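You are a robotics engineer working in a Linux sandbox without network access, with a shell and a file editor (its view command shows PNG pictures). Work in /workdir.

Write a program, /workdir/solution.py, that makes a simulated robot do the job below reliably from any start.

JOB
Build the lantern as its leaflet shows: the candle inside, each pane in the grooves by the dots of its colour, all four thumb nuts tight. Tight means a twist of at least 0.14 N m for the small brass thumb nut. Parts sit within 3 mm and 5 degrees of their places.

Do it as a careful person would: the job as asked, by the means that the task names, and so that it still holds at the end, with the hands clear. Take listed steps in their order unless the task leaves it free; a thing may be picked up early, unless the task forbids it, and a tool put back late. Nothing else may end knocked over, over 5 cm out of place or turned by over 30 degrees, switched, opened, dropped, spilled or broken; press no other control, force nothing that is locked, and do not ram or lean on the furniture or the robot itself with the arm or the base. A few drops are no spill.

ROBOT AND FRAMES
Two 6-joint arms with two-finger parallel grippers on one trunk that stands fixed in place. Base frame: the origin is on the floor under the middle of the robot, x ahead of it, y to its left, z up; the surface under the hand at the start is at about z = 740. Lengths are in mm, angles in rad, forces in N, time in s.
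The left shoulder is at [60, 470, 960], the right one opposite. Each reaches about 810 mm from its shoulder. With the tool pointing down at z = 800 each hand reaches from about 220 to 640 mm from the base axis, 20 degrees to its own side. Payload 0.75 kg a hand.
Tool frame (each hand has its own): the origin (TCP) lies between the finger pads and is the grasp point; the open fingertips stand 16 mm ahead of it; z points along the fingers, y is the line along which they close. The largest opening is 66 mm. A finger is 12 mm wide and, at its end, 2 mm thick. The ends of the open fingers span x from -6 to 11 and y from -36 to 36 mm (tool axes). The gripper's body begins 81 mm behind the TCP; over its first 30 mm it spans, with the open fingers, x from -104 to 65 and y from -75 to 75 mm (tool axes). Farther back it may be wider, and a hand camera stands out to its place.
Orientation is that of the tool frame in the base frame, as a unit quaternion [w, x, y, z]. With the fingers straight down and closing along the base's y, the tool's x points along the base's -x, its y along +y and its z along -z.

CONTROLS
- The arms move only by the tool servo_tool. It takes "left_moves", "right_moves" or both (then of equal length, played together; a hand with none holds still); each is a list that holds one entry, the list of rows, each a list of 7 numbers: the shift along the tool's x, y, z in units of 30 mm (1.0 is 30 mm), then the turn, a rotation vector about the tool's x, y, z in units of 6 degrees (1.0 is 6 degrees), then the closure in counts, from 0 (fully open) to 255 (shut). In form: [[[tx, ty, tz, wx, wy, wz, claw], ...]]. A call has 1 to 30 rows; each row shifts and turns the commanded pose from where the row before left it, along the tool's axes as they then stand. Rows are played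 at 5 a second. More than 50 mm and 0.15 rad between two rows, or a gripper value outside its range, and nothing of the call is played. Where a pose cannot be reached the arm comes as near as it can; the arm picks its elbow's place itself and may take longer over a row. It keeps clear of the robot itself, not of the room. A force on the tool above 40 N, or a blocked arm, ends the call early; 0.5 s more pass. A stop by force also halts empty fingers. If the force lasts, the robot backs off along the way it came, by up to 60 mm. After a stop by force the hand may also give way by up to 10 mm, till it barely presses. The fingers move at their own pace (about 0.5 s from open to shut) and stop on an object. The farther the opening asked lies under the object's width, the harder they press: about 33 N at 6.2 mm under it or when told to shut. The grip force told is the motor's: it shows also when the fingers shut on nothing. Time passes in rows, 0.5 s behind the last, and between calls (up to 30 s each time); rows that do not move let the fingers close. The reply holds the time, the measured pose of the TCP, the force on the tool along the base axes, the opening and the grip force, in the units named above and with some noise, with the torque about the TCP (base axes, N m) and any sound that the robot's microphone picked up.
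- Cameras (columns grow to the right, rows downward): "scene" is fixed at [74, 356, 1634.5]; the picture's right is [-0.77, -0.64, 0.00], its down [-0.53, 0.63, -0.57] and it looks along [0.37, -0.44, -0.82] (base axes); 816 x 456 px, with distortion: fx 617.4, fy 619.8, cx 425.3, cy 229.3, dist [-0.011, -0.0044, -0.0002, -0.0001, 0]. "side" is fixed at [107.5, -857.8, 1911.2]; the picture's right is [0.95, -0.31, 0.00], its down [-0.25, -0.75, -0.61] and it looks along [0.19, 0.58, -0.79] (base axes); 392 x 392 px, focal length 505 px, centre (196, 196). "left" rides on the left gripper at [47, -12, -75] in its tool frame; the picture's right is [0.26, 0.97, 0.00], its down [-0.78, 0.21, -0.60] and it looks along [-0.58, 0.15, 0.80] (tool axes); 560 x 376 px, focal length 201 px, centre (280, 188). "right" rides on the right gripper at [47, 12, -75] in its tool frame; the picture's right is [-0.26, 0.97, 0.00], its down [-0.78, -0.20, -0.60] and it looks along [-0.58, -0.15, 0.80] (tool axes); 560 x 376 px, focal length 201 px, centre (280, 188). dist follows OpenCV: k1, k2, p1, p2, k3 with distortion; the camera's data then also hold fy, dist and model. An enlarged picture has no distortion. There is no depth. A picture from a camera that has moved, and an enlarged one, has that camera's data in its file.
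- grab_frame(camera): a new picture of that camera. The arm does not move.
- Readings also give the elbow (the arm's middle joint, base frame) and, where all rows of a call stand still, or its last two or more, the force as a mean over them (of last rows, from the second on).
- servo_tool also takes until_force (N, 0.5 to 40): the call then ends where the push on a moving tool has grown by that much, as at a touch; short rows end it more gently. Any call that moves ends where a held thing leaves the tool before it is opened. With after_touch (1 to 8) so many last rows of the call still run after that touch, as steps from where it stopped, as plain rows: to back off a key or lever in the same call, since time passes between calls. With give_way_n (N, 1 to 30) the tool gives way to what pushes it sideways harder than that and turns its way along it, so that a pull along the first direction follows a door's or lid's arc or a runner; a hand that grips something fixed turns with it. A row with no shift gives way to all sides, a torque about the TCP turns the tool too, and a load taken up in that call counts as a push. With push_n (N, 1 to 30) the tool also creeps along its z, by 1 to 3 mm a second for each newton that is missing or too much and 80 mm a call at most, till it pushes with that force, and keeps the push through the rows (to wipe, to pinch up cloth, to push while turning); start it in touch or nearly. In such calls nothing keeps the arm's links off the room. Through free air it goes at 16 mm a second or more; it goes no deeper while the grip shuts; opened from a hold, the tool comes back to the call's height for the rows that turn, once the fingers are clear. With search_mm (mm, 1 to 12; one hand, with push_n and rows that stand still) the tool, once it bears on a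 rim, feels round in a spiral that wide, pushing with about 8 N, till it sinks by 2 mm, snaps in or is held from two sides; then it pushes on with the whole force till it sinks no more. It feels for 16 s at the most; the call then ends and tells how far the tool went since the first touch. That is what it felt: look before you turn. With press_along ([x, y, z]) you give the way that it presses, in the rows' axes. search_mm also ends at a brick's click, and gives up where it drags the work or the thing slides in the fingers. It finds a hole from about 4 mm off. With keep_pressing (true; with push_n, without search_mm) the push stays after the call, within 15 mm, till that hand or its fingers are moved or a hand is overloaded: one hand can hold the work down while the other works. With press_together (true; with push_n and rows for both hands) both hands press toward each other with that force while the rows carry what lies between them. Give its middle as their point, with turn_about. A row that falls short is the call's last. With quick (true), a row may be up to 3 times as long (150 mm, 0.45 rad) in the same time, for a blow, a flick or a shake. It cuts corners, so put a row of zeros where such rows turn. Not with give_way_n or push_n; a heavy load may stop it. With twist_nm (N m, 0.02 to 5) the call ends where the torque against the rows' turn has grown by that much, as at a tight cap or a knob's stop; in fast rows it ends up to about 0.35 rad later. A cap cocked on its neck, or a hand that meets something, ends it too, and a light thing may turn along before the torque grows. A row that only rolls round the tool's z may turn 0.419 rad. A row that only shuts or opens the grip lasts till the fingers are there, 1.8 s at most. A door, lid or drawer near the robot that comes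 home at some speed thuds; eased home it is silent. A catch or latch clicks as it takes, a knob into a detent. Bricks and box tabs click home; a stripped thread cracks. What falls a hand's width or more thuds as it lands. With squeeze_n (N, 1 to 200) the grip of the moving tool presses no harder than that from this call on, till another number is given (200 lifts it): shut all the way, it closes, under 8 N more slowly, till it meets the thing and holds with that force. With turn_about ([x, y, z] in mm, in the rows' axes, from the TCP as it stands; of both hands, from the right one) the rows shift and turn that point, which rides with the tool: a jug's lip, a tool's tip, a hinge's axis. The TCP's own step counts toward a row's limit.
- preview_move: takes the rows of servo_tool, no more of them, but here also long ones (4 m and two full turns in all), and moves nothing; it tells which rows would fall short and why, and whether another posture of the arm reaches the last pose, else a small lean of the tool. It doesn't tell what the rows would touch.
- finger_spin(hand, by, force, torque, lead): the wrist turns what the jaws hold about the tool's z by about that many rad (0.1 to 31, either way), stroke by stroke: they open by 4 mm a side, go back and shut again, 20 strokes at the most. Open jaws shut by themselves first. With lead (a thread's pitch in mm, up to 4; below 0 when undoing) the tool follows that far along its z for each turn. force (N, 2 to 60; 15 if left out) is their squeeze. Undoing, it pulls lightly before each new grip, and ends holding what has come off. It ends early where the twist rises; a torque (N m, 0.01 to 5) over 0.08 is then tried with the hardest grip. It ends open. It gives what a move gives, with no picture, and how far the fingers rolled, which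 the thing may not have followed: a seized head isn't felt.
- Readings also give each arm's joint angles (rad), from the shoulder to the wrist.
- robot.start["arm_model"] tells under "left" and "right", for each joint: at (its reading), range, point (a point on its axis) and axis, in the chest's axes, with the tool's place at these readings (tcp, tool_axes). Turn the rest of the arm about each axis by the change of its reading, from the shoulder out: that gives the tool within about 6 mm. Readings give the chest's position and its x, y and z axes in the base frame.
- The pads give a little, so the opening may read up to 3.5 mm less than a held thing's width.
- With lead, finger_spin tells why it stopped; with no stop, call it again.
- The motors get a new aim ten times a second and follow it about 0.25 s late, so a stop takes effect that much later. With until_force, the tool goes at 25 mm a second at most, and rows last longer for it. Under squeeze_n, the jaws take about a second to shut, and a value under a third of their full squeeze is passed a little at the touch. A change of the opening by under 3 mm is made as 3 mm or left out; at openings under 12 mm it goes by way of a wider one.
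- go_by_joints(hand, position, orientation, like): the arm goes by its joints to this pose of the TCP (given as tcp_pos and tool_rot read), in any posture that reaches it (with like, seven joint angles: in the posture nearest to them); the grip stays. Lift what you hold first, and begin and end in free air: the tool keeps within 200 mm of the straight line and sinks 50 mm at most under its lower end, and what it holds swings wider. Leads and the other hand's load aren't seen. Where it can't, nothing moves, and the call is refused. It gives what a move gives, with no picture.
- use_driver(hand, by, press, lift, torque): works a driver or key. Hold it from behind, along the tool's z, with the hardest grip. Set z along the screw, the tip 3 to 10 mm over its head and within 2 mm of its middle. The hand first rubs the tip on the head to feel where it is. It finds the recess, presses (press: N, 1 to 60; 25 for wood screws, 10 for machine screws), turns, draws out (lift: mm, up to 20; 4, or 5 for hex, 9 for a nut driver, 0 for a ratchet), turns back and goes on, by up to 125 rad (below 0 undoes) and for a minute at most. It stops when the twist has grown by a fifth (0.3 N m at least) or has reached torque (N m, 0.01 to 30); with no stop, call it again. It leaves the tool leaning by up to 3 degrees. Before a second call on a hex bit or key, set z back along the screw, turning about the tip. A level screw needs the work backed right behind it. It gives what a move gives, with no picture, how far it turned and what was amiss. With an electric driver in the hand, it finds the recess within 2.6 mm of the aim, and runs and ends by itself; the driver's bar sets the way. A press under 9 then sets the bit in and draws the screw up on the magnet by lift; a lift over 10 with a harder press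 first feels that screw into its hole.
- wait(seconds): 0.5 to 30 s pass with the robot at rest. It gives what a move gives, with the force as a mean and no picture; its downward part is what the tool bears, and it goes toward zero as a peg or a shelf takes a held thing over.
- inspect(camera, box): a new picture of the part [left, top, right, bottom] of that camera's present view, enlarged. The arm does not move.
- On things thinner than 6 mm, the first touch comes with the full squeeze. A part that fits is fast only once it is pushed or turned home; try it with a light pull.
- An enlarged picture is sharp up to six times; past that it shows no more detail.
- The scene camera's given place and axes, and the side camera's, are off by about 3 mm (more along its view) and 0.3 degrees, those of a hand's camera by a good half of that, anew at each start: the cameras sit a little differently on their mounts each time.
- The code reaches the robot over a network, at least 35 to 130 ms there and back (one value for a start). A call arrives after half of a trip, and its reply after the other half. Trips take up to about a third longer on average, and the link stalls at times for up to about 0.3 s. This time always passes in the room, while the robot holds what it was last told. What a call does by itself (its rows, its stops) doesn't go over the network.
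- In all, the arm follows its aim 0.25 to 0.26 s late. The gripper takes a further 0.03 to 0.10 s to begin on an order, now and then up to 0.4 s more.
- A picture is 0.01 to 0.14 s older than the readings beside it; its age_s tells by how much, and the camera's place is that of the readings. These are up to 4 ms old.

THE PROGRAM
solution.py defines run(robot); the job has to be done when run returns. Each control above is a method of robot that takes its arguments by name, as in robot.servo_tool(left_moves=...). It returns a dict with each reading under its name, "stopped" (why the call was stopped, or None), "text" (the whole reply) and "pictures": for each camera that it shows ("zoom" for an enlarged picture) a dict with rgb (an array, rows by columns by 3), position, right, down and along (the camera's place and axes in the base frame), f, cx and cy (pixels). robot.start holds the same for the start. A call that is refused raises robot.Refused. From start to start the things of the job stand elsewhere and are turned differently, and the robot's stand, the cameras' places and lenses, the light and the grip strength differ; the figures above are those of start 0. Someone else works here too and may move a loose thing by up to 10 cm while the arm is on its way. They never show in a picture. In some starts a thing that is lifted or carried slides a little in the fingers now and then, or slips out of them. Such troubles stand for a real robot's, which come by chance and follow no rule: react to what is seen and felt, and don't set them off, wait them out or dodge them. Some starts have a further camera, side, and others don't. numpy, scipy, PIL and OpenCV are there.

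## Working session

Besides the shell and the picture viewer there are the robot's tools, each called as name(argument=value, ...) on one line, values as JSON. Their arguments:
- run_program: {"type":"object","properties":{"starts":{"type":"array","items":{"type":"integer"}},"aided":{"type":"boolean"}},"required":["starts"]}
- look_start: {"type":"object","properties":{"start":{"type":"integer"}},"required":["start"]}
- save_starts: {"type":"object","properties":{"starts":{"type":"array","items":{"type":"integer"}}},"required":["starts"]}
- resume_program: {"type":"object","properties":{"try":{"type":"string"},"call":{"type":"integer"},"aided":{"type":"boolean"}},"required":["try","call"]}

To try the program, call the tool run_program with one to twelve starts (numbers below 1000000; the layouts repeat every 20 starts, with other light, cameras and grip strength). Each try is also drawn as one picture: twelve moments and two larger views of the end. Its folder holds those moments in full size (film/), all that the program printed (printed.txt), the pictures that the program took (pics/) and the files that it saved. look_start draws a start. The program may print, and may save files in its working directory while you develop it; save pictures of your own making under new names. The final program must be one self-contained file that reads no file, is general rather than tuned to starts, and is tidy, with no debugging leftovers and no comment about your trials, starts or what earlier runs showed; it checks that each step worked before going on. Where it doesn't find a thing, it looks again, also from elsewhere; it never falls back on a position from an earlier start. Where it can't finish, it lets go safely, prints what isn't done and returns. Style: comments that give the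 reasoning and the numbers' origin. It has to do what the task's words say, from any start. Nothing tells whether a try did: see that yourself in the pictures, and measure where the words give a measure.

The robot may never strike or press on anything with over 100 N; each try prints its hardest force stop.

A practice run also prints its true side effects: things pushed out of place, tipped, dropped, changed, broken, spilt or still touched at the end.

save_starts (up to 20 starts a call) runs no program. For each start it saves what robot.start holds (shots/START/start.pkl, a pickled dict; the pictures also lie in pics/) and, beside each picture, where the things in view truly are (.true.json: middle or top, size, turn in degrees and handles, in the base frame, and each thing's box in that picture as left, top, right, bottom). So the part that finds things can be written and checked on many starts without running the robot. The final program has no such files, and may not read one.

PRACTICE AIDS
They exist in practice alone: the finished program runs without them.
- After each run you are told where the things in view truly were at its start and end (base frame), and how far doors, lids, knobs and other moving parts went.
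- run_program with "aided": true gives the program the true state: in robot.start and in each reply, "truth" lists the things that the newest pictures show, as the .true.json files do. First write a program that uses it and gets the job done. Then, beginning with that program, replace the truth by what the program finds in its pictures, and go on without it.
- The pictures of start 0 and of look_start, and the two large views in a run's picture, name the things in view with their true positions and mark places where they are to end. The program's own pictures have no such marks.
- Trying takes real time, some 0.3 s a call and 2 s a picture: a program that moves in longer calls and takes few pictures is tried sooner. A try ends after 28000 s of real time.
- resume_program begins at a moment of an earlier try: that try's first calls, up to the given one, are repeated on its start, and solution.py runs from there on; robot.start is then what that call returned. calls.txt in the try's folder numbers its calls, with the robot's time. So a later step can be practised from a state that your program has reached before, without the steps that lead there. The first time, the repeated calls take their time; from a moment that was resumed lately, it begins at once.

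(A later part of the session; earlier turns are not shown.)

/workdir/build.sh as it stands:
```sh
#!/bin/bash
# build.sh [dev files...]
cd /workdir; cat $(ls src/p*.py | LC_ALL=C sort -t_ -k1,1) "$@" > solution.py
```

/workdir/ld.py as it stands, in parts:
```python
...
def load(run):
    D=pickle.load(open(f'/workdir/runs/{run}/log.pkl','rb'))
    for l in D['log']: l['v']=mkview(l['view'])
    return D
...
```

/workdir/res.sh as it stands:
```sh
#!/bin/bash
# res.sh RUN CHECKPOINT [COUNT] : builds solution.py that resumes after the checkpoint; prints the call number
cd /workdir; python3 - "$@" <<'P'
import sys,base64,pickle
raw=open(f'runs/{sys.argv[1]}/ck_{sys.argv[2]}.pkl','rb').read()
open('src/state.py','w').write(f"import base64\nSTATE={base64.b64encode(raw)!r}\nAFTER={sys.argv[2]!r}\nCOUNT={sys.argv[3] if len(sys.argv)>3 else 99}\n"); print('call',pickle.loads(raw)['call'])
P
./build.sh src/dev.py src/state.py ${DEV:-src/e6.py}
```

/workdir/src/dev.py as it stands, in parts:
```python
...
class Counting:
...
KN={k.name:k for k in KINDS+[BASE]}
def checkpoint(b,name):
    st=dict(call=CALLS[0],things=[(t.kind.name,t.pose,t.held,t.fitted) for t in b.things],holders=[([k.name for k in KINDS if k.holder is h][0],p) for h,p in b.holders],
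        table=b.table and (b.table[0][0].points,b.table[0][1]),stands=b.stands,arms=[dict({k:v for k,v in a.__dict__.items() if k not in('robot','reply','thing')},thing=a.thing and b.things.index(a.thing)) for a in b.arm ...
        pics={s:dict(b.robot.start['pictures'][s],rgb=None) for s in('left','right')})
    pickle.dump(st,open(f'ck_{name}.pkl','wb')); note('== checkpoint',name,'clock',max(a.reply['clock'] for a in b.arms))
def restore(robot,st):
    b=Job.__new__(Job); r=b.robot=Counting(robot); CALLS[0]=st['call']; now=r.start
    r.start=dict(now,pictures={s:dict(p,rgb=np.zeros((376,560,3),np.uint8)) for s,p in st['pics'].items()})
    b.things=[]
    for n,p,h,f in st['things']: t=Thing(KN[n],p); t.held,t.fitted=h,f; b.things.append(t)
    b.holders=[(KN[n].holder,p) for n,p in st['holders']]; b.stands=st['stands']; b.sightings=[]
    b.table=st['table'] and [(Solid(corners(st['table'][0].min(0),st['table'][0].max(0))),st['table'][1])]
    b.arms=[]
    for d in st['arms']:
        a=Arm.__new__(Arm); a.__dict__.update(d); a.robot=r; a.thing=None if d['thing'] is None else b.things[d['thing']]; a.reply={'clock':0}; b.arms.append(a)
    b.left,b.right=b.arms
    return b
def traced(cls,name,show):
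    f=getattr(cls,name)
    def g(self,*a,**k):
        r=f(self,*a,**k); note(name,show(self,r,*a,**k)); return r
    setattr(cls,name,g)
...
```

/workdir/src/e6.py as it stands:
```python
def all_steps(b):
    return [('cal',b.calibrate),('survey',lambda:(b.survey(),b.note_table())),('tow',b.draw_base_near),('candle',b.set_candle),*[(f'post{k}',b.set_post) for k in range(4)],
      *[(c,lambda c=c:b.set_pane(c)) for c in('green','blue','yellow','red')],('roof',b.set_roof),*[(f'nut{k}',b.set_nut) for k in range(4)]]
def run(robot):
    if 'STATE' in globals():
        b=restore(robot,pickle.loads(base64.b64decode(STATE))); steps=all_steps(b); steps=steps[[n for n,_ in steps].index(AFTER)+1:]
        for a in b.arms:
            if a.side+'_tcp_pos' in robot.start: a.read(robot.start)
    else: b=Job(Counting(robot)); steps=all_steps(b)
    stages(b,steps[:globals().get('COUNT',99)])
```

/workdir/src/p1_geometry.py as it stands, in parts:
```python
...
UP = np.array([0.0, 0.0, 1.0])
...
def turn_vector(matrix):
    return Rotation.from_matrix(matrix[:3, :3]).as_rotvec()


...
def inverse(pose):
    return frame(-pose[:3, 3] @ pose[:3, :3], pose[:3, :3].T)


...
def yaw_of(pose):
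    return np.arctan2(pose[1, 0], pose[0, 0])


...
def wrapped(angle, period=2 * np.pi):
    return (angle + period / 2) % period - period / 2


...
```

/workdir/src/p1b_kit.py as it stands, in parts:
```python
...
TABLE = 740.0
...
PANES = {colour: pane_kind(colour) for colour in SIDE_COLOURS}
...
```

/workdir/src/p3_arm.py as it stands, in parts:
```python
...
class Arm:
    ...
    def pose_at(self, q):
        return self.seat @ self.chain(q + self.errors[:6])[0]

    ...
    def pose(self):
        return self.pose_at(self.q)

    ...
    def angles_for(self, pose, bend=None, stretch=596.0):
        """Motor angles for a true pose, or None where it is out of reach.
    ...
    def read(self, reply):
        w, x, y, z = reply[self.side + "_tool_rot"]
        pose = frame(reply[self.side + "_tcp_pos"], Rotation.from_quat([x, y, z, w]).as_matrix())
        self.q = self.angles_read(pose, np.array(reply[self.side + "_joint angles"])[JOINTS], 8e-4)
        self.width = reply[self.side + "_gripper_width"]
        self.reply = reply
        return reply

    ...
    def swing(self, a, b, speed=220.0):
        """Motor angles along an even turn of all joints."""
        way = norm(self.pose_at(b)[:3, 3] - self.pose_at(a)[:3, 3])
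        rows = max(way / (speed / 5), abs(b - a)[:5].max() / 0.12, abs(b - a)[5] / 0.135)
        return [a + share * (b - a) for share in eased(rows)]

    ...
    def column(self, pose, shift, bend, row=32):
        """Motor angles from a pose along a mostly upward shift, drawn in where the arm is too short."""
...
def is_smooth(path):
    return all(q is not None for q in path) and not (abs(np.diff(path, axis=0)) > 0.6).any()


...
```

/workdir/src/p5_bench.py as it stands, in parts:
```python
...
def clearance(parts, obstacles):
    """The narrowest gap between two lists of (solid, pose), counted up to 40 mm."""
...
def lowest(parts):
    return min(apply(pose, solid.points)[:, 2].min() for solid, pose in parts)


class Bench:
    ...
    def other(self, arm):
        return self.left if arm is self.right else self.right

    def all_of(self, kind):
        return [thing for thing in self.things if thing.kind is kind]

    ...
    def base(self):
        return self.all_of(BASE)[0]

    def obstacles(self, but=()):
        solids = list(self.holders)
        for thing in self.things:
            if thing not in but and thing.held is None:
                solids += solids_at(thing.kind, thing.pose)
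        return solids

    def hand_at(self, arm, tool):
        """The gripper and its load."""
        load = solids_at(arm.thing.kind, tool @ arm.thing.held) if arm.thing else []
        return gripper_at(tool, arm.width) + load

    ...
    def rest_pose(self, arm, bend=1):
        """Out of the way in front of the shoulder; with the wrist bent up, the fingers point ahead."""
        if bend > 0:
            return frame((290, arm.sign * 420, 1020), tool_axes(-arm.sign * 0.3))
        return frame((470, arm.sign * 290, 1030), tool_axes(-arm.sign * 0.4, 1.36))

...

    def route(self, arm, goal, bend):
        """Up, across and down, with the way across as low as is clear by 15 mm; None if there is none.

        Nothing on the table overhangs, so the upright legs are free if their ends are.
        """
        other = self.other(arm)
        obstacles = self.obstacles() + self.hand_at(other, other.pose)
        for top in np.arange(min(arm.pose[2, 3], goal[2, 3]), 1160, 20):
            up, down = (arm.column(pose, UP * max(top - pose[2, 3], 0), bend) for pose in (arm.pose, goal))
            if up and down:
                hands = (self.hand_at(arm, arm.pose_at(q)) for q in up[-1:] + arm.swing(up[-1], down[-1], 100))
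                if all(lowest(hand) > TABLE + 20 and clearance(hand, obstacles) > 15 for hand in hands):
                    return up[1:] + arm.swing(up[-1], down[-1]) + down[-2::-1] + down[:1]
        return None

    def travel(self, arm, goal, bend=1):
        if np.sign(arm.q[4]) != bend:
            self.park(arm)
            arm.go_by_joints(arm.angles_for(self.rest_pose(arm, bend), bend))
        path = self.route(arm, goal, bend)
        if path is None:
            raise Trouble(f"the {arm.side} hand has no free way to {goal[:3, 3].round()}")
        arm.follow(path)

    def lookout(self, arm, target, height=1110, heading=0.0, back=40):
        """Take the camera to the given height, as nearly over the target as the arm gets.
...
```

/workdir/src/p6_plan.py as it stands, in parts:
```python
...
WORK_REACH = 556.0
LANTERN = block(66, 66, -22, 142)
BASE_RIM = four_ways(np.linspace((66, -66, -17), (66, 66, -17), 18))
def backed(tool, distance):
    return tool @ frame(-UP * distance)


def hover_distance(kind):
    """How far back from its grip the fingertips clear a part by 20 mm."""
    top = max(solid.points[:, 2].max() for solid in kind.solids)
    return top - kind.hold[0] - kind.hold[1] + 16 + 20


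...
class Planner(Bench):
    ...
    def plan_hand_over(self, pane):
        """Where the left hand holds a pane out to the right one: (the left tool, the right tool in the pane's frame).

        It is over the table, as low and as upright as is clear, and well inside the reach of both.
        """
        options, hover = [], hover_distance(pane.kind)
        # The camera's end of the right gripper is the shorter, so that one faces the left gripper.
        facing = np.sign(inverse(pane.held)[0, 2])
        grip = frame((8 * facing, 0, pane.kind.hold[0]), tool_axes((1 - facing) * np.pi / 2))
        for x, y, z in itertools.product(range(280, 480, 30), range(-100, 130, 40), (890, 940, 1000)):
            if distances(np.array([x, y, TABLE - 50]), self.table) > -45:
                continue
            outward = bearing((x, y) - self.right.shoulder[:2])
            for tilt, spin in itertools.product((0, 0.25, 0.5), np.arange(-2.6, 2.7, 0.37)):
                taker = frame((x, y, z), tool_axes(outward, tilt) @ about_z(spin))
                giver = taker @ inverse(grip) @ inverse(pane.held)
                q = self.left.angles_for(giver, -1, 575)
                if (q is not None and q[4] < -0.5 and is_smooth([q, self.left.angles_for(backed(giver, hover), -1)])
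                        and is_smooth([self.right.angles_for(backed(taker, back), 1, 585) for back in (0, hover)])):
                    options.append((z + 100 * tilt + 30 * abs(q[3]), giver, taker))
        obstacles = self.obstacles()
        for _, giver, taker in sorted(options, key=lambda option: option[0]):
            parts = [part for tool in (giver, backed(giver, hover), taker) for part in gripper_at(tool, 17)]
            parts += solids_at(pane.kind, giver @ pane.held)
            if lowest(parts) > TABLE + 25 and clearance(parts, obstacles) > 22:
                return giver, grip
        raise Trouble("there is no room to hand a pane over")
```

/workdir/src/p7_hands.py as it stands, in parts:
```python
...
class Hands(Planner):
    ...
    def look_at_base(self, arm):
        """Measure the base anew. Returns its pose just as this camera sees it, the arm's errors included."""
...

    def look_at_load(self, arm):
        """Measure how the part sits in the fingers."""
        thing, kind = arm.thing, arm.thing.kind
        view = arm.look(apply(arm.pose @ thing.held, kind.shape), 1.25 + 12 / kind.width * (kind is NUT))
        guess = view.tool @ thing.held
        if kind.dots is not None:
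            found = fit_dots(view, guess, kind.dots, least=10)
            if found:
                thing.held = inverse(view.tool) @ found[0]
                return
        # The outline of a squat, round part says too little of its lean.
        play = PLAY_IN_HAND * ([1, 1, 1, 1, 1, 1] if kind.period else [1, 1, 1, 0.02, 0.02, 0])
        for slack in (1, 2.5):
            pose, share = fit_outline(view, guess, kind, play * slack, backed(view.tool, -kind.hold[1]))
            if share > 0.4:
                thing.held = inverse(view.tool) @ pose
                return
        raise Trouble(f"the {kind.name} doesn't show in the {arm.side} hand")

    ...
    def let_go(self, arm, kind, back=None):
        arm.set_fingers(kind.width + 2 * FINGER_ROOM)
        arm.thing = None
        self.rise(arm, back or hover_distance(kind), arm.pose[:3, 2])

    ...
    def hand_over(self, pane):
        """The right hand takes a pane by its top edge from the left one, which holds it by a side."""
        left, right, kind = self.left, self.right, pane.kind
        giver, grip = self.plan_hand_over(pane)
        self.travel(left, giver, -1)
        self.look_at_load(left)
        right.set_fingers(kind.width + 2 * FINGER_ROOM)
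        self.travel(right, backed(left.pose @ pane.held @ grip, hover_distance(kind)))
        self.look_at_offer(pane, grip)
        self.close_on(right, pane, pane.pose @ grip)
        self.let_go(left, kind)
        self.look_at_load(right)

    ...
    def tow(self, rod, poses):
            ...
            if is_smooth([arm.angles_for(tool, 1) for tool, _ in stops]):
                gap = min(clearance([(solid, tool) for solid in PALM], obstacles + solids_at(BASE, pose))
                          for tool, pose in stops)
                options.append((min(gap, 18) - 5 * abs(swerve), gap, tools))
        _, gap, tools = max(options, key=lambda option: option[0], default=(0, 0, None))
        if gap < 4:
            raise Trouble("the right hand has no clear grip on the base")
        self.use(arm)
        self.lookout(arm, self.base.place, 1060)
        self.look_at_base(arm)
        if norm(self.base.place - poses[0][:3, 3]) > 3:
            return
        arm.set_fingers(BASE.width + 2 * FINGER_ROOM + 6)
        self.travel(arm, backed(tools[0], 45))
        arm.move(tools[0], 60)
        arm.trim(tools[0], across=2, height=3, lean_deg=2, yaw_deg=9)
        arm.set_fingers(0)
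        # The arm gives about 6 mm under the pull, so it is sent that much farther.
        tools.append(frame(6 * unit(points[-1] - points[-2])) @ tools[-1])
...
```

```bash
cd /workdir && ls runs | tail -12; tail -32 runs/013_start31/note.txt | cut -c1-220; ls runs/013_start31; tail -5 runs/013_start31/calls.txt | cut -c1-300; cat tp.py
```

```text
010_start24
010_start31
010_start33
010_start35
010_start36
011_start20
011_start22
011_start31
012_start20
012_start23
012_start31
013_start31
[257|0] look_again green pane [446.3  76.6] moved 0.9 [0.89]
[259|0] trim [ 1.9  0.8 -0.2  0.1 -0.4 -0.3] -> [ 0.6 -0.8  0.7  0.1 -0.5 -0.3] 1 True
[262|1] look_at_load green pane at [-37.1   0.1  19.9] foot [49.5 -0.5 53.7] lean [-68.7   1. ] w 1.6 [0.76]
[262|1] plan_hand_over [306.5  27.2 797.   -0.   -0.  -63.8] [  8.   0.  93.   0. 180.   0.]
[264|2] look_at_load green pane at [-38.1   2.2  17.3] foot [47.4 -0.3 53.9] lean [-66.8   3.9] w 1.6 [0.68]
[271|3] trim [-4.2  1.  -2.  -0.1 -0.2  0.3] -> [ 0.1 -0.4  0.2 -0.4  0.  -0.1] 3 True
[275|4] look_at_load green pane at [6.1 0.2 0.6] foot [ 6.4  0.5 93.6] lean [-0.2 -0.2] w 2.0 [0.78]
Traceback (most recent call last):
  File "solution.py", line 1875, in stages
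    TAG[0]=name; r=f(); note(name,'->',r); checkpoint(b,name)
                   ~^^
  File "solution.py", line 1886, in <lambda>
    *[(c,lambda c=c:b.set_pane(c)) for c in('green','blue','yellow','red')],('roof',b.set_roof),*[(f'nut{k}',b.set_nut) for k in range(4)]]
                    ~~~~~~~~~~^^^
  File "solution.py", line 1749, in set_pane
    self.use(self.right)
    ~~~~~~~~^^^^^^^^^^^^
  File "solution.py", line 1510, in use
    self.park(other)
    ~~~~~~~~~^^^^^^^
  File "solution.py", line 1057, in park
    self.travel(arm, self.rest_pose(arm, bend), bend)
    ~~~~~~~~~~~^^^^^^^^^^^^^^^^^^^^^^^^^^^^^^^^^^^^^^
  File "solution.py", line 1080, in travel
    raise Trouble(f"the {arm.side} hand has no free way to {goal[:3, 3].round()}")
<run_path>.Trouble: the left hand has no free way to [ 470.  290. 1030.]
calls.txt
film
film.png
log.pkl
note.txt
pics
printed.txt
solution.py
271 439.9 s servo_tool
272 441.1 s servo_tool
273 442.2 s servo_tool
274 444.2 s servo_tool
275 444.3 s inspect
from ld import *
import time
class Fake:
    def __init__(s,n): s.start=pickle.load(open(f'/workdir/shots/{n}/start.pkl','rb'))
def add(b,k,p):
    b.things.append(Thing(k,p)); b.holders+=[(k.holder,p)]*bool(k.holder)
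def world(n,cls=None):
    b=(cls or Planner)(Fake(n)); L=layout(n)
    for k,ps in L.items():
        for p in ps: add(b,k,p)
    front=min(apply(p,s.points)[:,0].min() for s,p in b.obstacles())
    add(b,LEAFLET,upright(max(front+275,max(t.place[0] for t in b.all_of(POST))+50),L[BASE][0][1,3],TABLE)); 
    b.note_table(); return b
if __name__=='__main__':
  for n in map(int,sys.argv[1:]) if sys.argv[1:] else range(20):
    b=world(n); t0=time.time(); s=f'{n} '
    def ferry(t,*a,**k):
        global s
        arm,tilt,sp=b.plan_ferry(t,*a,**k); s+=f' {t.kind.name[0]}{arm.side[0]}{tilt:.1f}>{sp[0,3]:.0f},{sp[1,3]:.0f}'; t.pose=sp
    def handy(t):
        while (h:=b.handiness(t,b.base.pose)): ferry(t,b.base.pose,ways=h)
    try:
        poses=[b.base.pose]; swept=[]
        stuck=[t for t in b.small_things() if not b.carries(t)]
        if stuck or b.farthest_rod(b.base.pose)>WORK_REACH:
            for rod,poses in b.plan_tow(stuck):
                rim=np.vstack([apply(p,BASE_RIM) for p in poses[2:]]); gap=distances(rim,b.obstacles([b.base,*b.small_things()])).min(); over=distances(rim,b.table).max()
                s+=f'tow {10*len(poses)-10} to {poses[-1][:2,3].round()} turn {np.degrees(wrapped(yaw_of(poses[-1])-yaw_of(poses[0]))):.0f} gap {gap:.0f} over {over:.0f} |'
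                swept+=[(BASE.solids[0],p) for p in poses[:1:-3]]
        for t in b.small_things():
            if clearance(swept,solids_at(t.kind,t.pose))<12 or t not in stuck and b.handiness(t,poses[-1])==3: ferry(t,poses[-1],swept)
        b.base.pose=poses[-1]; s+=' |'
        c=b.all_of(CANDLE)[0]; handy(c)
        b.things.remove(c); s+=' P'
        for p in sorted(b.all_of(POST),key=lambda p:p.place[1]):
            g=next(grips(b.right,POST,p.pose,[0,.12,.25],b.obstacles([p])),None); s+=' '+(str(g[0]) if g else 'X'); b.things.remove(p)
        b.holders.append((LANTERN,b.base.pose))
        r=b.all_of(ROOF)[0]; s+=' R'+('ok' if any(grips(b.right,ROOF,r.pose,[0],b.obstacles([r]))) else 'X'); b.things.remove(r)
        for k in PANES.values(): b.things.remove(b.all_of(k)[0])
        while b.all_of(NUT):
            c=min(b.all_of(NUT),key=lambda t:b.handiness(t,b.base.pose)); handy(c); b.things.remove(c)
    except Trouble as e: s+=' !!'+str(e)
    print(s,f'({time.time()-t0:.0f}s)',flush=True)
```

```bash
cd /workdir && cat > rs.py <<'E'
"""offline restore of a checkpoint"""
from ld import *
src=open('/workdir/src/dev.py').read()
exec(src[src.index('KN={'):src.index('def checkpoint')]); exec(src[src.index('def restore'):src.index('def traced')].replace('Counting(robot)','robot').replace("CALLS[0]=st['call']; ",''))
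class F: start={}
def ck(run,name): return restore(F(),pickle.load(open(f'/workdir/runs/{run}/ck_{name}.pkl','rb')))
def rel(P): return np.r_[P[:3,3],np.degrees(turn_vector(P))].round(1)
E
cat > t1.py <<'E'
from rs import *
b=ck('012_start31','post3'); D=load('013_start31'); L=D['log']
vl,vr=L[2]['v'],L[4]['v']
b.left.q=vl.q; b.right.q=vr.q; b.left.width=17; b.right.width=2
pane=b.all_of(PANES['green'])[0]
pane.held=inverse(vr.tool)@L[4]['fits'][-1][-1][0]; b.right.thing=pane
print(b.left.q, rel(b.left.pose), hover_distance(pane.kind))
path=b.left.column(b.left.pose,-hover_distance(pane.kind)*b.left.pose[:3,2],-1,18)
b.left.q=path[-1]; print(b.left.q)
arm=b.left; other=b.right; goal=b.rest_pose(arm,-1)
print(arm.angles_for(goal,-1))
obs=b.obstacles()+b.hand_at(other,other.pose)
for top in np.arange(min(arm.pose[2, 3], goal[2, 3]), 1160, 20):
    up, down = (arm.column(pose, UP * max(top - pose[2, 3], 0), -1) for pose in (arm.pose, goal))
    if up and down:
        hands = [b.hand_at(arm, arm.pose_at(q)) for q in up[-1:] + arm.swing(up[-1], down[-1], 100)]
        print(top,[round(clearance(h,obs)) for h in hands])
    else: print(top,bool(up),bool(down))
E
python3 t1.py
```

```text
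[ 1.01  0.4   2.33 -0.06 -0.83  0.03] [294.   54.8 864.2  61.3  97.6 -41.4] 46.0
[ 0.99  0.27  2.49 -0.08 -0.86  0.03]
[ 0.4  -0.12  2.39  0.09 -0.51 -0.03]
880.8214296421141 [18, 17, 16, 23, 28, 23, 31, 40, 40, 40, 40, 40, 40, 40, 40, 40, 40, 40, 40]
900.8214296421141 [17, 17, 18, 23, 19, 22, 32, 40, 40, 40, 40, 40, 40, 40, 40, 40, 40, 40, 40]
920.8214296421141 [18, 20, 17, 15, 13, 24, 34, 40, 40, 40, 40, 40, 40, 40, 40, 40, 40, 40]
940.8214296421141 [11, 11, 8, 6, 13, 25, 35, 40, 40, 40, 40, 40, 40, 40, 40, 40, 40, 40]
960.8214296421141 [1, 0, -2, 1, 12, 24, 35, 40, 40, 40, 40, 40, 40, 40, 40, 40, 40, 40]
980.8214296421141 [-3, -3, -2, 0, 14, 24, 33, 40, 40, 40, 40, 40, 40, 40, 40, 40, 40, 40]
1000.8214296421141 [3, 3, 3, 6, 16, 25, 37, 40, 40, 40, 40, 40, 40, 40, 40, 40, 40]
1020.8214296421141 [17, 17, 17, 18, 19, 22, 36, 40, 40, 40, 40, 40, 40, 40, 40, 40, 40]
1040.8214296421143 [17, 17, 16, 16, 15, 20, 33, 40, 40, 40, 40, 40, 40, 40, 40, 40, 40]
1060.8214296421143 False True
1080.8214296421143 False True
1100.8214296421143 False True
1120.8214296421143 False False
1140.8214296421143 False False
```

```bash
cd /workdir && python3 - <<'E'
import re
p='src/p5_bench.py'; s=open(p).read()
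old=s[s.index('    def route(self'):s.index('    def travel(self')]
new='''    def route(self, arm, goal, bend):
        """Up, across and down, as low as is clear by 15 mm, else where it is clearest; None if there is no way.

        Nothing on the table overhangs, so only the other hand can be in the way of the upright legs.
        """
        other = self.other(arm)
        other_hand, ways = self.hand_at(other, other.pose), []
        obstacles = self.obstacles() + other_hand
        for top in np.arange(min(arm.pose[2, 3], goal[2, 3]), 1160, 20):
            up, down = (arm.column(pose, UP * max(top - pose[2, 3], 0), bend) for pose in (arm.pose, goal))
            if not (up and down):
                continue
            gap = min(clearance(self.hand_at(arm, arm.pose_at(q)), other_hand) for q in up + down)
            for q in up[-1:] + arm.swing(up[-1], down[-1], 100):
                if gap > 7:
                    hand = self.hand_at(arm, arm.pose_at(q))
                    gap = min(gap, lowest(hand) - TABLE - 5, clearance(hand, obstacles))
            if gap > 7:
                ways.append((gap, up[1:] + arm.swing(up[-1], down[-1]) + down[-2::-1] + down[:1]))
            if gap > 15:
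                break
        return max(ways, key=lambda way: way[0], default=(0, None))[1]

'''
s=s.replace(old,new); open(p,'w').write(s)
p='src/p6_plan.py'; s=open(p).read()
s=s.replace('''is_smooth([q, self.left.angles_for(backed(giver, hover), -1)])''','''is_smooth([q, self.left.angles_for(backed(giver, PARTING), -1)])''')
s=s.replace('''for tool in (giver, backed(giver, hover), taker)''','''for tool in (giver, backed(giver, PARTING), taker)''')
s=s.replace('''LANTERN = block''','''PARTING = 85.0          # how far the left hand draws back after a hand-over, to be clear of the right one
LANTERN = block''')
open(p,'w').write(s)
p='src/p7_hands.py'; s=open(p).read()
s=s.replace('''        self.let_go(left, kind)
''','''        self.let_go(left, kind, PARTING)
''')
open(p,'w').write(s)
E
(python3 fk.py 11 3 & python3 fk.py 0 16; wait); ./res.sh 012_start31 post3
```

```text
0 ok ferries 3 sim 623 cpu 28 {}
11 ok ferries 4 sim 626 cpu 28 {'nut0': (2, 'r', [311.0, -187.0, 773.0])}
3 !! yellow Trouble('the right hand has no free way to [364.  50. 935.]') set_pane hand_over travel ferries 3 sim 380 cpu 16 {}
16 ok ferries 5 sim 627 cpu 20 {'nut1': (2, 'r', [524.0, -346.0, 795.0]), 'nut2': (0, 'r', [423.0, -336.0, 773.0])}
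call 251
```

resume_program(try="012_start31", call=251)

```text
start 31: the program ran to its end; ended at 690 s after 189 calls; force stops 0; side effects: none; picture: runs/014_start31/film.png
truly, at the start (base frame, mm): weighted lantern base middle [444.0, -164.0, 812.0], turned 170.0 degrees; grooved post middle [485.0, -372.0, 800.0], turned -87.0 degrees; grooved post middle [488.0, -424.0, 800.0], turned -87.0 degrees; grooved post middle [491.0, -476.0, 800.0], turned -87.0 degrees; grooved post middle [494.0, -528.0, 800.0], turned -87.0 degrees; red pane middle [435.0, 121.0, 798.0], turned 16.0 degrees; yellow pane middle [422.0, 169.0, 798.0], turned 16.0 degrees; blue pane middle [462.0, 25.0, 798.0], turned 16.0 degrees; green pane middle [448.0, 73.0, 798.0], turned 16.0 degrees; battery candle middle [314.0, -27.0, 761.0], turned 140.0 degrees; lantern roof middle [332.0, -504.0, 759.0], turned -85.0 degrees; small brass thumb nut middle [316.0, -188.0, 748.0], turned -57.0 degrees; small brass thumb nut middle [297.0, -398.0, 748.0], turned 132.0 degrees; small brass thumb nut middle [372.0, -271.0, 748.0], turned -33.0 degrees; small brass thumb nut middle [484.0, -287.0, 748.0], turned 120.0 degrees; pane holder middle [442.0, 97.0, 753.0], turned -74.0 degrees
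truly, at the end (base frame, mm): weighted lantern base middle [429.0, -164.0, 812.0], turned 160.0 degrees; grooved post middle [457.0, -224.0, 812.0], turned -19.0 degrees; grooved post middle [490.0, -136.0, 812.0], turned -112.0 degrees; grooved post middle [401.0, -103.0, 812.0], turned -109.0 degrees; grooved post middle [369.0, -192.0, 812.0], turned -23.0 degrees; red pane middle [445.0, -119.0, 814.0], turned -20.0 degrees; yellow pane middle [385.0, -148.0, 814.0], turned 70.0 degrees; blue pane middle [413.0, -209.0, 814.0], turned -20.0 degrees; green pane middle [473.0, -180.0, 814.0], turned 70.0 degrees; battery candle middle [429.0, -164.0, 779.0], turned 151.0 degrees; lantern roof middle [332.0, -504.0, 759.0], turned -85.0 degrees; small brass thumb nut middle [316.0, -188.0, 748.0], turned -57.0 degrees; small brass thumb nut middle [297.0, -398.0, 748.0], turned 132.0 degrees; small brass thumb nut middle [372.0, -271.0, 748.0], turned -33.0 degrees; small brass thumb nut middle [484.0, -287.0, 748.0], turned 120.0 degrees; leaflet middle [646.0, -140.0, 873.0], turned -90.0 degrees
roof Trouble("the base's dots don't show")
```

```bash
cd /workdir && cut -c1-170 runs/014_start31/note.txt | grep -v '^ ' | head -90
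```

```text
[257|0] look_again green pane [446.   76.5] moved 1.0 [0.84]
[259|0] trim [2.  1.1 0.1 0.4 0.  0.1] -> [-0.1 -0.8  1.   0.1 -0.2 -0. ] 1 True
[262|1] look_at_load green pane at [-36.7   0.2  20.8] foot [50.  -0.3 54.3] lean [-68.9   0.8] w 1.6 [0.79]
[262|1] plan_hand_over [306.5  27.2 797.   -0.    0.  -63.8] [  8.   0.  93.   0. 180.   0.]
[264|2] look_at_load green pane at [-37.5   1.1  18.7] foot [48.5 -0.2 54.1] lean [-67.7   2.1] w 1.6 [0.82]
[271|3] trim [-4.4  0.6 -2.1 -0.1  0.2  0.3] -> [-0.3 -0.4 -0.4 -0.3  0.1 -0. ] 3 True
[275|4] look_at_load green pane at [7.2 0.1 1.4] foot [ 7.3  0.3 94.4] lean [-0.1 -0.1] w 1.6 [0.72]
[279|5] look_at_base [ 427.8 -160.9  762.    -0.1   -0.1  160.1] [94]
[280|6] look_at_load green pane at [6.6 0.2 1.5] foot [ 7.4  0.6 94.5] lean [-0.5 -0.3] w 1.6 [0.91]
[283|6] trim [ 2.8  0.3 -7.1  1.1 -1.4  0.2] -> [ 0.6  0.5 -1.  -0.1 -0.1  0.1] 3 True
[284|7] look_at_base [ 427.7 -161.1  762.1   -0.1   -0.1  160.1] [84]
[285|8] look_at_load green pane at [7.4 0.2 1.6] foot [ 8.5  0.6 94.6] lean [-0.7 -0.3] w 1.6 [0.77]
[286|8] trim [ 0.2  1.2 -0.9  0.1 -0.1  0.1] -> [ 0.5  0.  -1.2  0.1  0.1 -0.1] 1 True
[286|8] height_over 112.1 off [  1.4  -0.6 112.1  -0.7  -0.8   0.1] F [5.6, 3.8, -0.7]
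[287|8] height_over 94.3 off [ 0.7  0.1 94.3  0.1  0.4  0.2] F [3.3, 1.9, 4.5]
[288|8] trim [-0.8  0.   0.8 -0.2 -0.   0.1] -> [-0.8  0.   0.8 -0.2 -0.   0.1] 0 True
[288|8] height_over 11.2 off [ 0.7 -0.6 11.2  0.1 -0.2 -0.1] F [3.5, 1.7, 4.6]
[289|8] height_over -0.3 off [ 0.5  0.5 -0.3  0.   0.   0.1] F [-2.0, -1.3, 2.1]
[290|8] height_over -0.8 off [ 1.2  0.  -0.9 -0.1 -0.2  0.1] F [3.2, 1.5, 9.8]
[291|8] height_over -1.2 off [ 1.7 -0.4 -1.3 -0.1 -0.2  0.1] F [2.4, -0.6, 15.4]
[294|8] green -> -1.2475387672735678
[294|8] == checkpoint green clock 471.9
[298|9] look_again blue pane [459.   27.9] moved 0.4 [0.89]
[300|9] trim [ 2.2  0.7  1.   0.4 -0.4 -0.4] -> [-0.5  0.5  0.1  0.1 -0.1  0.1] 1 True
[303|10] look_at_load blue pane at [-35.3  -0.2  20.5] foot [51.4 -0.4 54. ] lean [-68.9   0.3] w 1.6 [0.95]
[303|10] plan_hand_over [306.5  27.2 797.    0.    0.  -63.8] [  8.   0.  93.   0. 180.   0.]
[305|11] look_at_load blue pane at [-35.8  -0.8  17. ] foot [48.8 -0.3 55.5] lean [-65.5  -0.7] w 1.6 [0.78]
[314|12] trim [-3.8  0.1 -2.9 -0.2  0.2  0.4] -> [ 0.1 -0.5  0.9  0.  -0.  -0.2] 5 True
[318|13] look_at_load blue pane at [5.6 0.4 1.7] foot [ 8.7  0.6 94.6] lean [-1.9 -0.1] w 1.6 [0.82]
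[321|14] look_at_base [ 427.7 -161.   762.1    0.1    0.4  160.1] [71]
[322|15] look_at_load blue pane at [5.7 0.5 2.1] foot [11.6  0.7 94.9] lean [-3.7 -0.1] w 1.6 [0.95]
[324|15] trim [ 1.8 -0.7 -1.1  0.1 -0.3 -0.1] -> [-0.2  0.4  1.2  0.1 -0.2  0. ] 1 True
[325|16] look_at_base [ 428.  -160.9  762.1    0.2    0.2  160.1] [58]
[326|17] look_at_load blue pane at [5.8 0.5 2. ] foot [11.8  0.7 94.8] lean [-3.7 -0.1] w 1.6 [0.96]
[326|17] trim [ 0.2  0.3  1.2  0.2 -0.2  0.1] -> [ 0.2  0.3  1.2  0.2 -0.2  0.1] 0 True
[326|17] height_over 109.8 off [  0.7   0.9 109.8   0.7  -0.5  -0.1] F [0.9, 1.2, 4.5]
[327|17] height_over 94.9 off [-0.6 -1.8 94.9 -0.9  0.5 -0.2] F [1.5, 2.5, 5.2]
[328|17] trim [ 0.1  1.  -0.   0.1 -0.   0.2] -> [ 0.1  1.  -0.   0.1 -0.   0.2] 0 True
[328|17] height_over 12.0 off [ 0.2 -1.1 12.  -0.1  0.  -0.2] F [3.4, 2.9, 4.3]
[329|17] height_over 1.8 off [ 0.2 -0.4  1.8  0.  -0.  -0.1] F [2.3, 1.5, 4.5]
[330|17] height_over 0.3 off [ 0.2 -0.1  0.3  0.1 -0.  -0.1] F [2.7, 1.8, 7.1]
[331|17] height_over 0.2 off [ 0.9  1.1  0.2  0.4 -0.1 -0.1] F [4.9, 4.9, 15.6]
[334|17] blue -> 0.15767920633163612
[334|17] == checkpoint blue clock 535.3
[338|18] look_again yellow pane [418.2 172.1] moved 0.5 [0.95]
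[341|18] trim [ 2.5 -0.7 -1.3 -0.1 -0.2 -0.2] -> [-0.4  0.3 -0.4  0.1 -0.3  0.1] 2 True
[344|19] look_at_load yellow pane at [-36.5  -0.2  21.4] foot [49.7 -0.1 56.3] lean [-68.   -0.1] w 1.6 [0.92]
[344|19] plan_hand_over [306.5  27.2 797.    0.    0.  -63.8] [  8.   0.  93.   0. 180.   0.]
[346|20] look_at_load yellow pane at [-32.3  -0.2  23.8] foot [57.3 -0.4 48.7] lean [-74.5   0.5] w 1.6 [0.85]
[352|21] trim [-0.3  1.3  0.3  0.3 -0.3 -0.3] -> [-0.4 -0.1  0.1  0.1 -0.1  0.2] 2 True
[356|22] look_at_load yellow pane at [5.1 0.5 2.5] foot [11.7  0.5 95.2] lean [-4. -0.] w 1.6 [0.9]
[360|23] look_at_base [ 428.  -161.   761.8    0.1   -0.   160.1] [73]
[361|24] look_at_load yellow pane at [5.4 0.5 2.3] foot [11.8  0.8 95.1] lean [-4.  -0.2] w 1.6 [0.8]
[373|24] trim [ 1.5  4.9 -7.2  0.8 -1.1  0.3] -> [-0.7  0.2 -0.4 -0.1  0.2 -0. ] 12 True
[374|25] look_at_base [ 427.9 -160.9  761.8    0.1   -0.   160.1] [74]
[375|26] look_at_load yellow pane at [5.3 0.5 2.2] foot [12.   0.8 95. ] lean [-4.1 -0.2] w 1.6 [0.83]
[382|26] trim [-1.  -0.1 -0.7 -0.1  0.1 -0. ] -> [-0.4 -0.6 -1.4 -0.2  0.3  0.1] 7 True
[382|26] height_over 112.3 off [  2.4  -0.8 112.3  -0.7  -1.3  -0.1] F [10.6, 10.7, 1.7]
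[383|26] height_over 93.2 off [-1.3  1.4 93.2  0.4  0.9 -0.2] F [-0.5, -0.6, 2.8]
[384|26] trim [-0.7 -0.6 -0.1  0.2 -0.1 -0.3] -> [-0.7 -0.6 -0.1  0.2 -0.1 -0.3] 0 True
[384|26] height_over 12.1 off [ 0.4 -0.3 12.1  0.   0.2  0.3] F [1.2, 2.5, 5.2]
[385|26] height_over 1.2 off [ 0.3 -0.6  1.2  0.1  0.2 -0.3] F [2.0, 4.0, 8.9]
[386|26] height_over 1.1 off [ 0.8 -1.2  1.1 -0.1 -0.  -0.1] F [4.8, 5.5, 13.3]
[387|26] height_over 0.9 off [ 1.1 -1.3  0.9 -0.1 -0.2 -0. ] F [0.7, 2.1, 18.9]
[390|26] yellow -> 0.9299999532260017
[390|26] == checkpoint yellow clock 617.3
[394|27] look_again red pane [431.8 124.6] moved 0.4 [0.84]
[397|27] trim [ 2.1 -0.2  0.8 -0.2 -0.  -0.2] -> [ 0.1  1.  -0.6 -0.2  0.3  0.3] 2 True
[400|28] look_at_load red pane at [-37.3  -0.3  24. ] foot [50.9  0.2 53.4] lean [-71.5  -1. ] w 1.6 [0.83]
[400|28] plan_hand_over [306.5  27.2 797.   -0.   -0.  -63.8] [  8.   0.  93.   0. 180.   0.]
[402|29] look_at_load red pane at [-37.5   0.1  21.2] foot [50.2  0.  52.1] lean [-70.6   0.1] w 1.6 [0.75]
[409|30] trim [ 1.1 -2.7 -0.3 -0.1 -0.1 -0.4] -> [ 0.  -0.7  0.7  0.3 -0.4 -0. ] 3 True
[413|31] look_at_load red pane at [4.6 0.5 7.1] foot [  5.4   0.4 100.1] lean [-0.5  0.1] w 1.6 [0.65]
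[416|32] look_at_base [ 427.7 -161.1  762.2    0.1   -0.1  160.1] [82]
[417|33] look_at_load red pane at [5.  0.8 8.4] foot [  8.7   0.9 101.4] lean [-2.3 -0.1] w 1.6 [0.86]
[424|33] trim [ 5.4  0.2 -7.2 -0.1 -2.3 -0.2] -> [-0.6  0.3  1.4  0.1 -0.2  0.2] 7 True
[425|34] look_at_base [ 427.7 -161.1  762.3    0.1   -0.1  160.1] [84]
[426|35] look_at_load red pane at [5.  0.7 8.1] foot [  8.3   0.8 101. ] lean [-2.  -0.1] w 1.6 [0.86]
[428|35] trim [-1.3  0.3  0.8  0.2  0.1  0.3] -> [-0.2  0.2 -0.1  0.2  0.  -0.1] 2 True
[428|35] height_over 111.1 off [  0.7   1.3 111.1   0.7  -0.5   0.1] F [-4.1, -3.2, -6.6]
[429|35] height_over 91.5 off [-0.3 -0.7 91.5 -1.1  0.3 -0.2] F [-14.1, -12.2, -4.6]
[432|35] trim [-1.5 -1.6 -4.4  0.   0.2  0.2] -> [ 0.4 -1.4 -0.2 -0.1 -0.2 -0. ] 2 True
[432|35] height_over 12.2 off [-1.2  1.3 12.2  0.1  0.2  0. ] F [2.2, 1.4, 3.9]
[433|35] height_over 1.0 off [-1.2  0.3  1.   0.   0.2  0.1] F [4.0, 4.2, 8.0]
[434|35] height_over 0.8 off [-0.6  1.3  0.8  0.3  0.1  0.1] F [5.5, 4.2, 11.8]
[435|35] height_over 0.6 off [-0.2  2.8  0.6  0.4 -0.1 -0.1] F [2.6, 2.7, 15.2]
[438|35] red -> 0.6427178655518446
[438|35] == checkpoint red clock 687.6
Traceback (most recent call last):
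<run_path>.Trouble: the base's dots don't show
```

View /workdir/runs/014_start31/film.png

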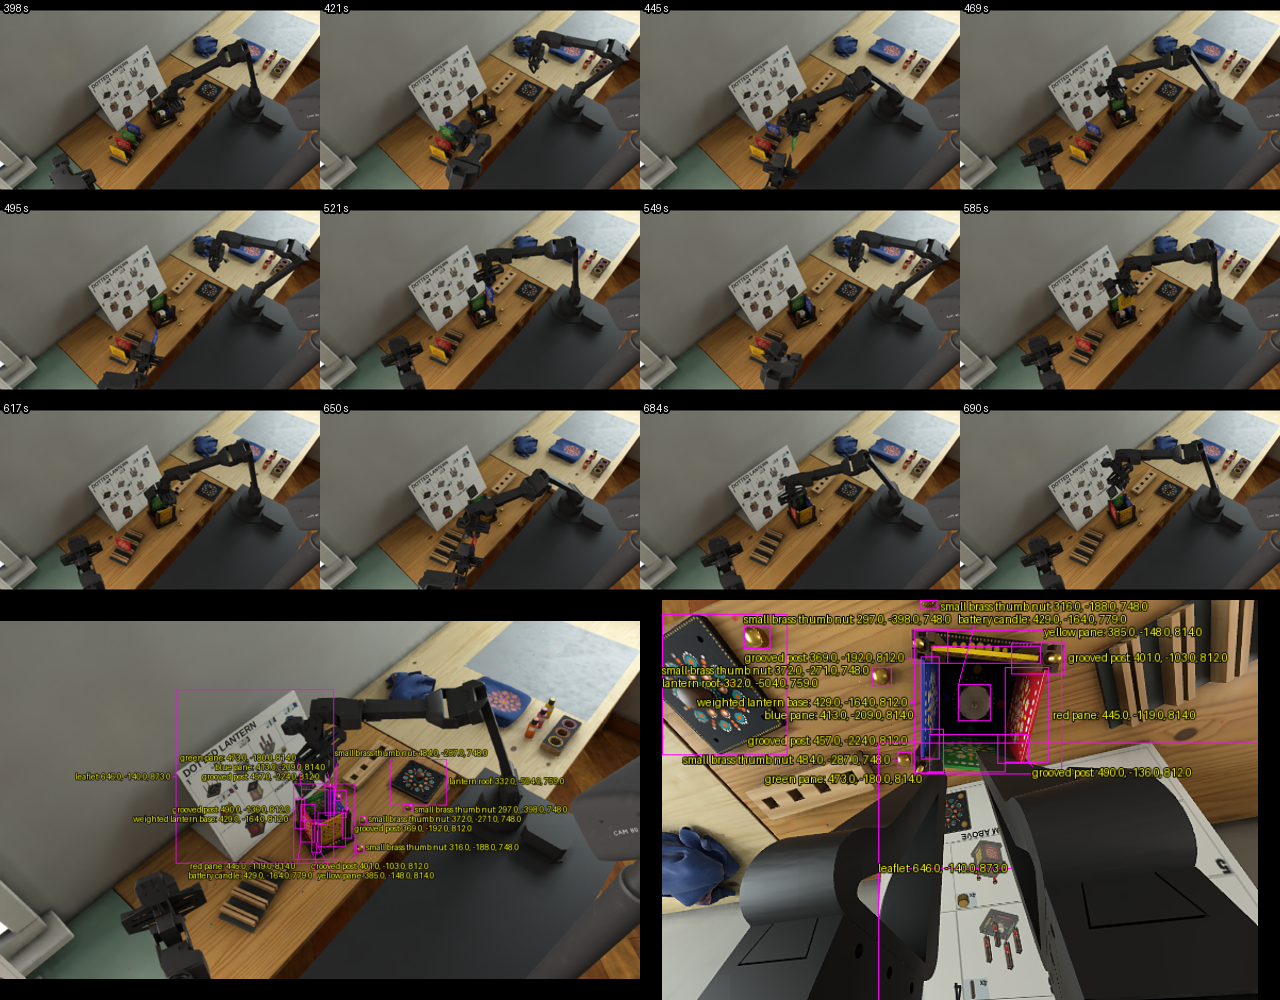

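```bash
cd /workdir && python3 - <<'E'
p='src/p7_hands.py'; s=open(p).read()
s=s.replace('''    def look_at_load(self, arm):
''','''    def visit_base(self, arm):
        """Measure the base from over a corner, where two rows of its dots show even with the panes in."""
        heading = 0.45 + wrapped(yaw_of(self.base.pose) + np.pi / 4 - 0.45, np.pi / 2)
        self.lookout(arm, self.base.place + UP * 40, 1050, heading, back=150)
        return self.look_at_base(arm)

    def look_at_load(self, arm):
''')
s=s.replace('''        self.lookout(arm, self.base.place, 1060)
        self.look_at_base(arm)
''','''        self.visit_base(arm)
''')
open(p,'w').write(s)
p='src/p8_job.py'; s=open(p).read()
s=s.replace('''        self.lookout(arm, self.base.place, 1060)
        self.look_at_base(arm)
''','''        self.visit_base(arm)
''')
open(p,'w').write(s)
E
./res.sh 014_start31 red 2
```

```text
call 438
```

resume_program(try="014_start31", call=438)

```text
start 31: the program ran to its end; ended at 684 s after 2 calls; force stops 1, the hardest at 43 N; side effects: none; picture: runs/015_start31/film.png
truly, at the start (base frame, mm): weighted lantern base middle [444.0, -164.0, 812.0], turned 170.0 degrees; grooved post middle [485.0, -372.0, 800.0], turned -87.0 degrees; grooved post middle [488.0, -424.0, 800.0], turned -87.0 degrees; grooved post middle [491.0, -476.0, 800.0], turned -87.0 degrees; grooved post middle [494.0, -528.0, 800.0], turned -87.0 degrees; red pane middle [435.0, 121.0, 798.0], turned 16.0 degrees; yellow pane middle [422.0, 169.0, 798.0], turned 16.0 degrees; blue pane middle [462.0, 25.0, 798.0], turned 16.0 degrees; green pane middle [448.0, 73.0, 798.0], turned 16.0 degrees; battery candle middle [314.0, -27.0, 761.0], turned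 140.0 degrees; lantern roof middle [332.0, -504.0, 759.0], turned -85.0 degrees; small brass thumb nut middle [316.0, -188.0, 748.0], turned -57.0 degrees; small brass thumb nut middle [297.0, -398.0, 748.0], turned 132.0 degrees; small brass thumb nut middle [372.0, -271.0, 748.0], turned -33.0 degrees; small brass thumb nut middle [484.0, -287.0, 748.0], turned 120.0 degrees; pane holder middle [442.0, 97.0, 753.0], turned -74.0 degrees
truly, at the end (base frame, mm): weighted lantern base middle [426.0, -153.0, 812.0], turned 150.0 degrees; grooved post middle [443.0, -217.0, 812.0], turned -28.0 degrees; grooved post middle [491.0, -136.0, 812.0], turned -121.0 degrees; grooved post middle [410.0, -88.0, 812.0], turned -116.0 degrees; grooved post middle [362.0, -170.0, 812.0], turned -34.0 degrees; red pane middle [345.0, -66.0, 753.0], turned 165.0 degrees; yellow pane middle [395.0, -147.0, 886.0], turned 85.0 degrees; blue pane middle [402.0, -194.0, 814.0], turned -30.0 degrees; green pane middle [467.0, -176.0, 814.0], turned 60.0 degrees; battery candle middle [427.0, -152.0, 779.0], turned 141.0 degrees; lantern roof middle [332.0, -504.0, 759.0], turned -85.0 degrees; small brass thumb nut middle [316.0, -188.0, 748.0], turned -57.0 degrees; small brass thumb nut middle [297.0, -398.0, 748.0], turned 132.0 degrees; small brass thumb nut middle [372.0, -271.0, 748.0], turned -33.0 degrees; small brass thumb nut middle [484.0, -287.0, 748.0], turned 120.0 degrees; pane holder middle [442.0, 97.0, 753.0], turned -74.0 degrees
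roof Trouble("the base's dots don't show")
```

```bash
cd /workdir && sed -i "s/if 'STATE' in globals():/if 'arm_model' not in robot.start:/; s/steps\[:globals().get('COUNT',99)\]/steps[:globals().get('COUNT',99) if 'arm_model' not in robot.start else 99]/" src/e6.py && cat src/e6.py | tail -6 && ./res.sh 012_start31 post3
```

```text
    if 'arm_model' not in robot.start:
        b=restore(robot,pickle.loads(base64.b64decode(STATE))); steps=all_steps(b); steps=steps[[n for n,_ in steps].index(AFTER)+1:]
        for a in b.arms:
            if a.side+'_tcp_pos' in robot.start: a.read(robot.start)
    else: b=Job(Counting(robot)); steps=all_steps(b)
    stages(b,steps[:globals().get('COUNT',99) if 'arm_model' not in robot.start else 99])
call 251
```

resume_program(try="012_start31", call=251)

```text
start 31: the program crashed; ended at 401 s after 0 calls; force stops 0; side effects: none; picture: runs/016_start31/film.png
truly, at the start (base frame, mm): weighted lantern base middle [444.0, -164.0, 812.0], turned 170.0 degrees; grooved post middle [485.0, -372.0, 800.0], turned -87.0 degrees; grooved post middle [488.0, -424.0, 800.0], turned -87.0 degrees; grooved post middle [491.0, -476.0, 800.0], turned -87.0 degrees; grooved post middle [494.0, -528.0, 800.0], turned -87.0 degrees; red pane middle [435.0, 121.0, 798.0], turned 16.0 degrees; yellow pane middle [422.0, 169.0, 798.0], turned 16.0 degrees; blue pane middle [462.0, 25.0, 798.0], turned 16.0 degrees; green pane middle [448.0, 73.0, 798.0], turned 16.0 degrees; battery candle middle [314.0, -27.0, 761.0], turned 140.0 degrees; lantern roof middle [332.0, -504.0, 759.0], turned -85.0 degrees; small brass thumb nut middle [316.0, -188.0, 748.0], turned -57.0 degrees; small brass thumb nut middle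 [297.0, -398.0, 748.0], turned 132.0 degrees; small brass thumb nut middle [372.0, -271.0, 748.0], turned -33.0 degrees; small brass thumb nut middle [484.0, -287.0, 748.0], turned 120.0 degrees; pane holder middle [442.0, 97.0, 753.0], turned -74.0 degrees
truly, at the end (base frame, mm): weighted lantern base middle [429.0, -164.0, 812.0], turned 160.0 degrees; grooved post middle [457.0, -224.0, 812.0], turned -21.0 degrees; grooved post middle [489.0, -136.0, 812.0], turned -110.0 degrees; grooved post middle [401.0, -103.0, 812.0], turned -110.0 degrees; grooved post middle [369.0, -192.0, 812.0], turned -19.0 degrees; red pane middle [435.0, 121.0, 798.0], turned 16.0 degrees; yellow pane middle [422.0, 169.0, 798.0], turned 16.0 degrees; blue pane middle [462.0, 25.0, 798.0], turned 16.0 degrees; green pane middle [448.0, 73.0, 798.0], turned 16.0 degrees; battery candle middle [429.0, -164.0, 779.0], turned 151.0 degrees; lantern roof middle [332.0, -504.0, 759.0], turned -85.0 degrees; small brass thumb nut middle [316.0, -188.0, 748.0], turned -57.0 degrees; small brass thumb nut middle [297.0, -398.0, 748.0], turned 132.0 degrees; small brass thumb nut middle [372.0, -271.0, 748.0], turned -33.0 degrees; small brass thumb nut middle [484.0, -287.0, 748.0], turned 120.0 degrees; large brass thumb nut middle [280.0, 405.0, 749.0], turned 90.0 degrees
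Traceback (most recent call last):
  File "solution.py", line 1911, in run
    else: b=Job(Counting(robot)); steps=all_steps(b)
            ~~~^^^^^^^^^^^^^^^^^
  File "solution.py", line 1662, in __init__
    super().__init__(robot)
    ~~~~~~~~~~~~~~~~^^^^^^^
  File "solution.py", line 1021, in __init__
    self.left, self.right = self.arms = Arm(robot, "left"), Arm(robot, "right")
                                        ~~~^^^^^^^^^^^^^^^
  File "solution.py", line 585, in __init__
    self.given_mount = inverse(self.rest_pose) @ camera_pose(robot.start["pictures"][side])
                                                             ~~~~~~~~~~~~~~~~~~~~~~~^^^^^^
KeyError: 'left'
```

```bash
cd /workdir && sed -i "s/'arm_model' not in robot.start/robot.start['clock']>1/g" src/e6.py && ./res.sh 012_start31 post3 && python3 - <<'E'
import glob,json,collections
c=collections.defaultdict(set)
for n in range(20):
    for f in glob.glob(f'shots/{n}/pics/000_*.true.json'):
        for t in json.load(open(f))['things']:
            c[t['name']].add((n,tuple(t['centre']),tuple(t['size'])))
for k,v in c.items():
    print(k,len(v), sorted(v) if 'large' in k or len(v)<12 else sorted(v)[0])
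E
grep -l "large brass" runs/*/*.txt runs/*/*.json 2>/dev/null | head
```

```text
call 251
weighted lantern base 20 (0, (422.0, -77.0, 812.0), (132.0, 132.0, 144.0))
grooved post 80 (0, (495.0, -443.0, 800.0), (18.0, 18.0, 108.0))
red pane 20 (0, (471.0, 216.0, 798.0), (82.0, 3.0, 103.0))
yellow pane 20 (0, (473.0, 266.0, 798.0), (82.0, 3.0, 103.0))
blue pane 20 (0, (465.0, 116.0, 798.0), (82.0, 3.0, 103.0))
green pane 20 (0, (468.0, 166.0, 798.0), (82.0, 3.0, 103.0))
battery candle 20 (0, (365.0, 73.0, 761.0), (38.0, 38.0, 42.0))
lantern roof 20 (0, (350.0, -434.0, 759.0), (132.0, 132.0, 38.0))
small brass thumb nut 80 (0, (306.0, -205.0, 748.0), (20.0, 20.0, 16.0))
pane holder 12 (0, (469.0, 191.0, 753.0), (200.0, 100.0, 26.0))
post holder 5 [(1, (490.0, -350.0, 753.0), (210.0, 60.0, 26.0)), (8, (543.0, -310.0, 753.0), (210.0, 60.0, 26.0)), (9, (484.0, -311.0, 753.0), (210.0, 60.0, 26.0)), (10, (501.0, -259.0, 753.0), (210.0, 60.0, 26.0)), (17, (525.0, -295.0, 753.0), (210.0, 60.0, 26.0))]
folded blue t-shirt 1 [(4, (385.0, -835.0, 771.0), (189.0, 229.0, 21.0))]
orange fabric paint 1 [(14, (260.0, -770.0, 779.0), (30.0, 30.0, 78.0))]
small teal petal 1 [(16, (384.0, 589.0, 745.0), (25.0, 48.0, 10.0))]
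```

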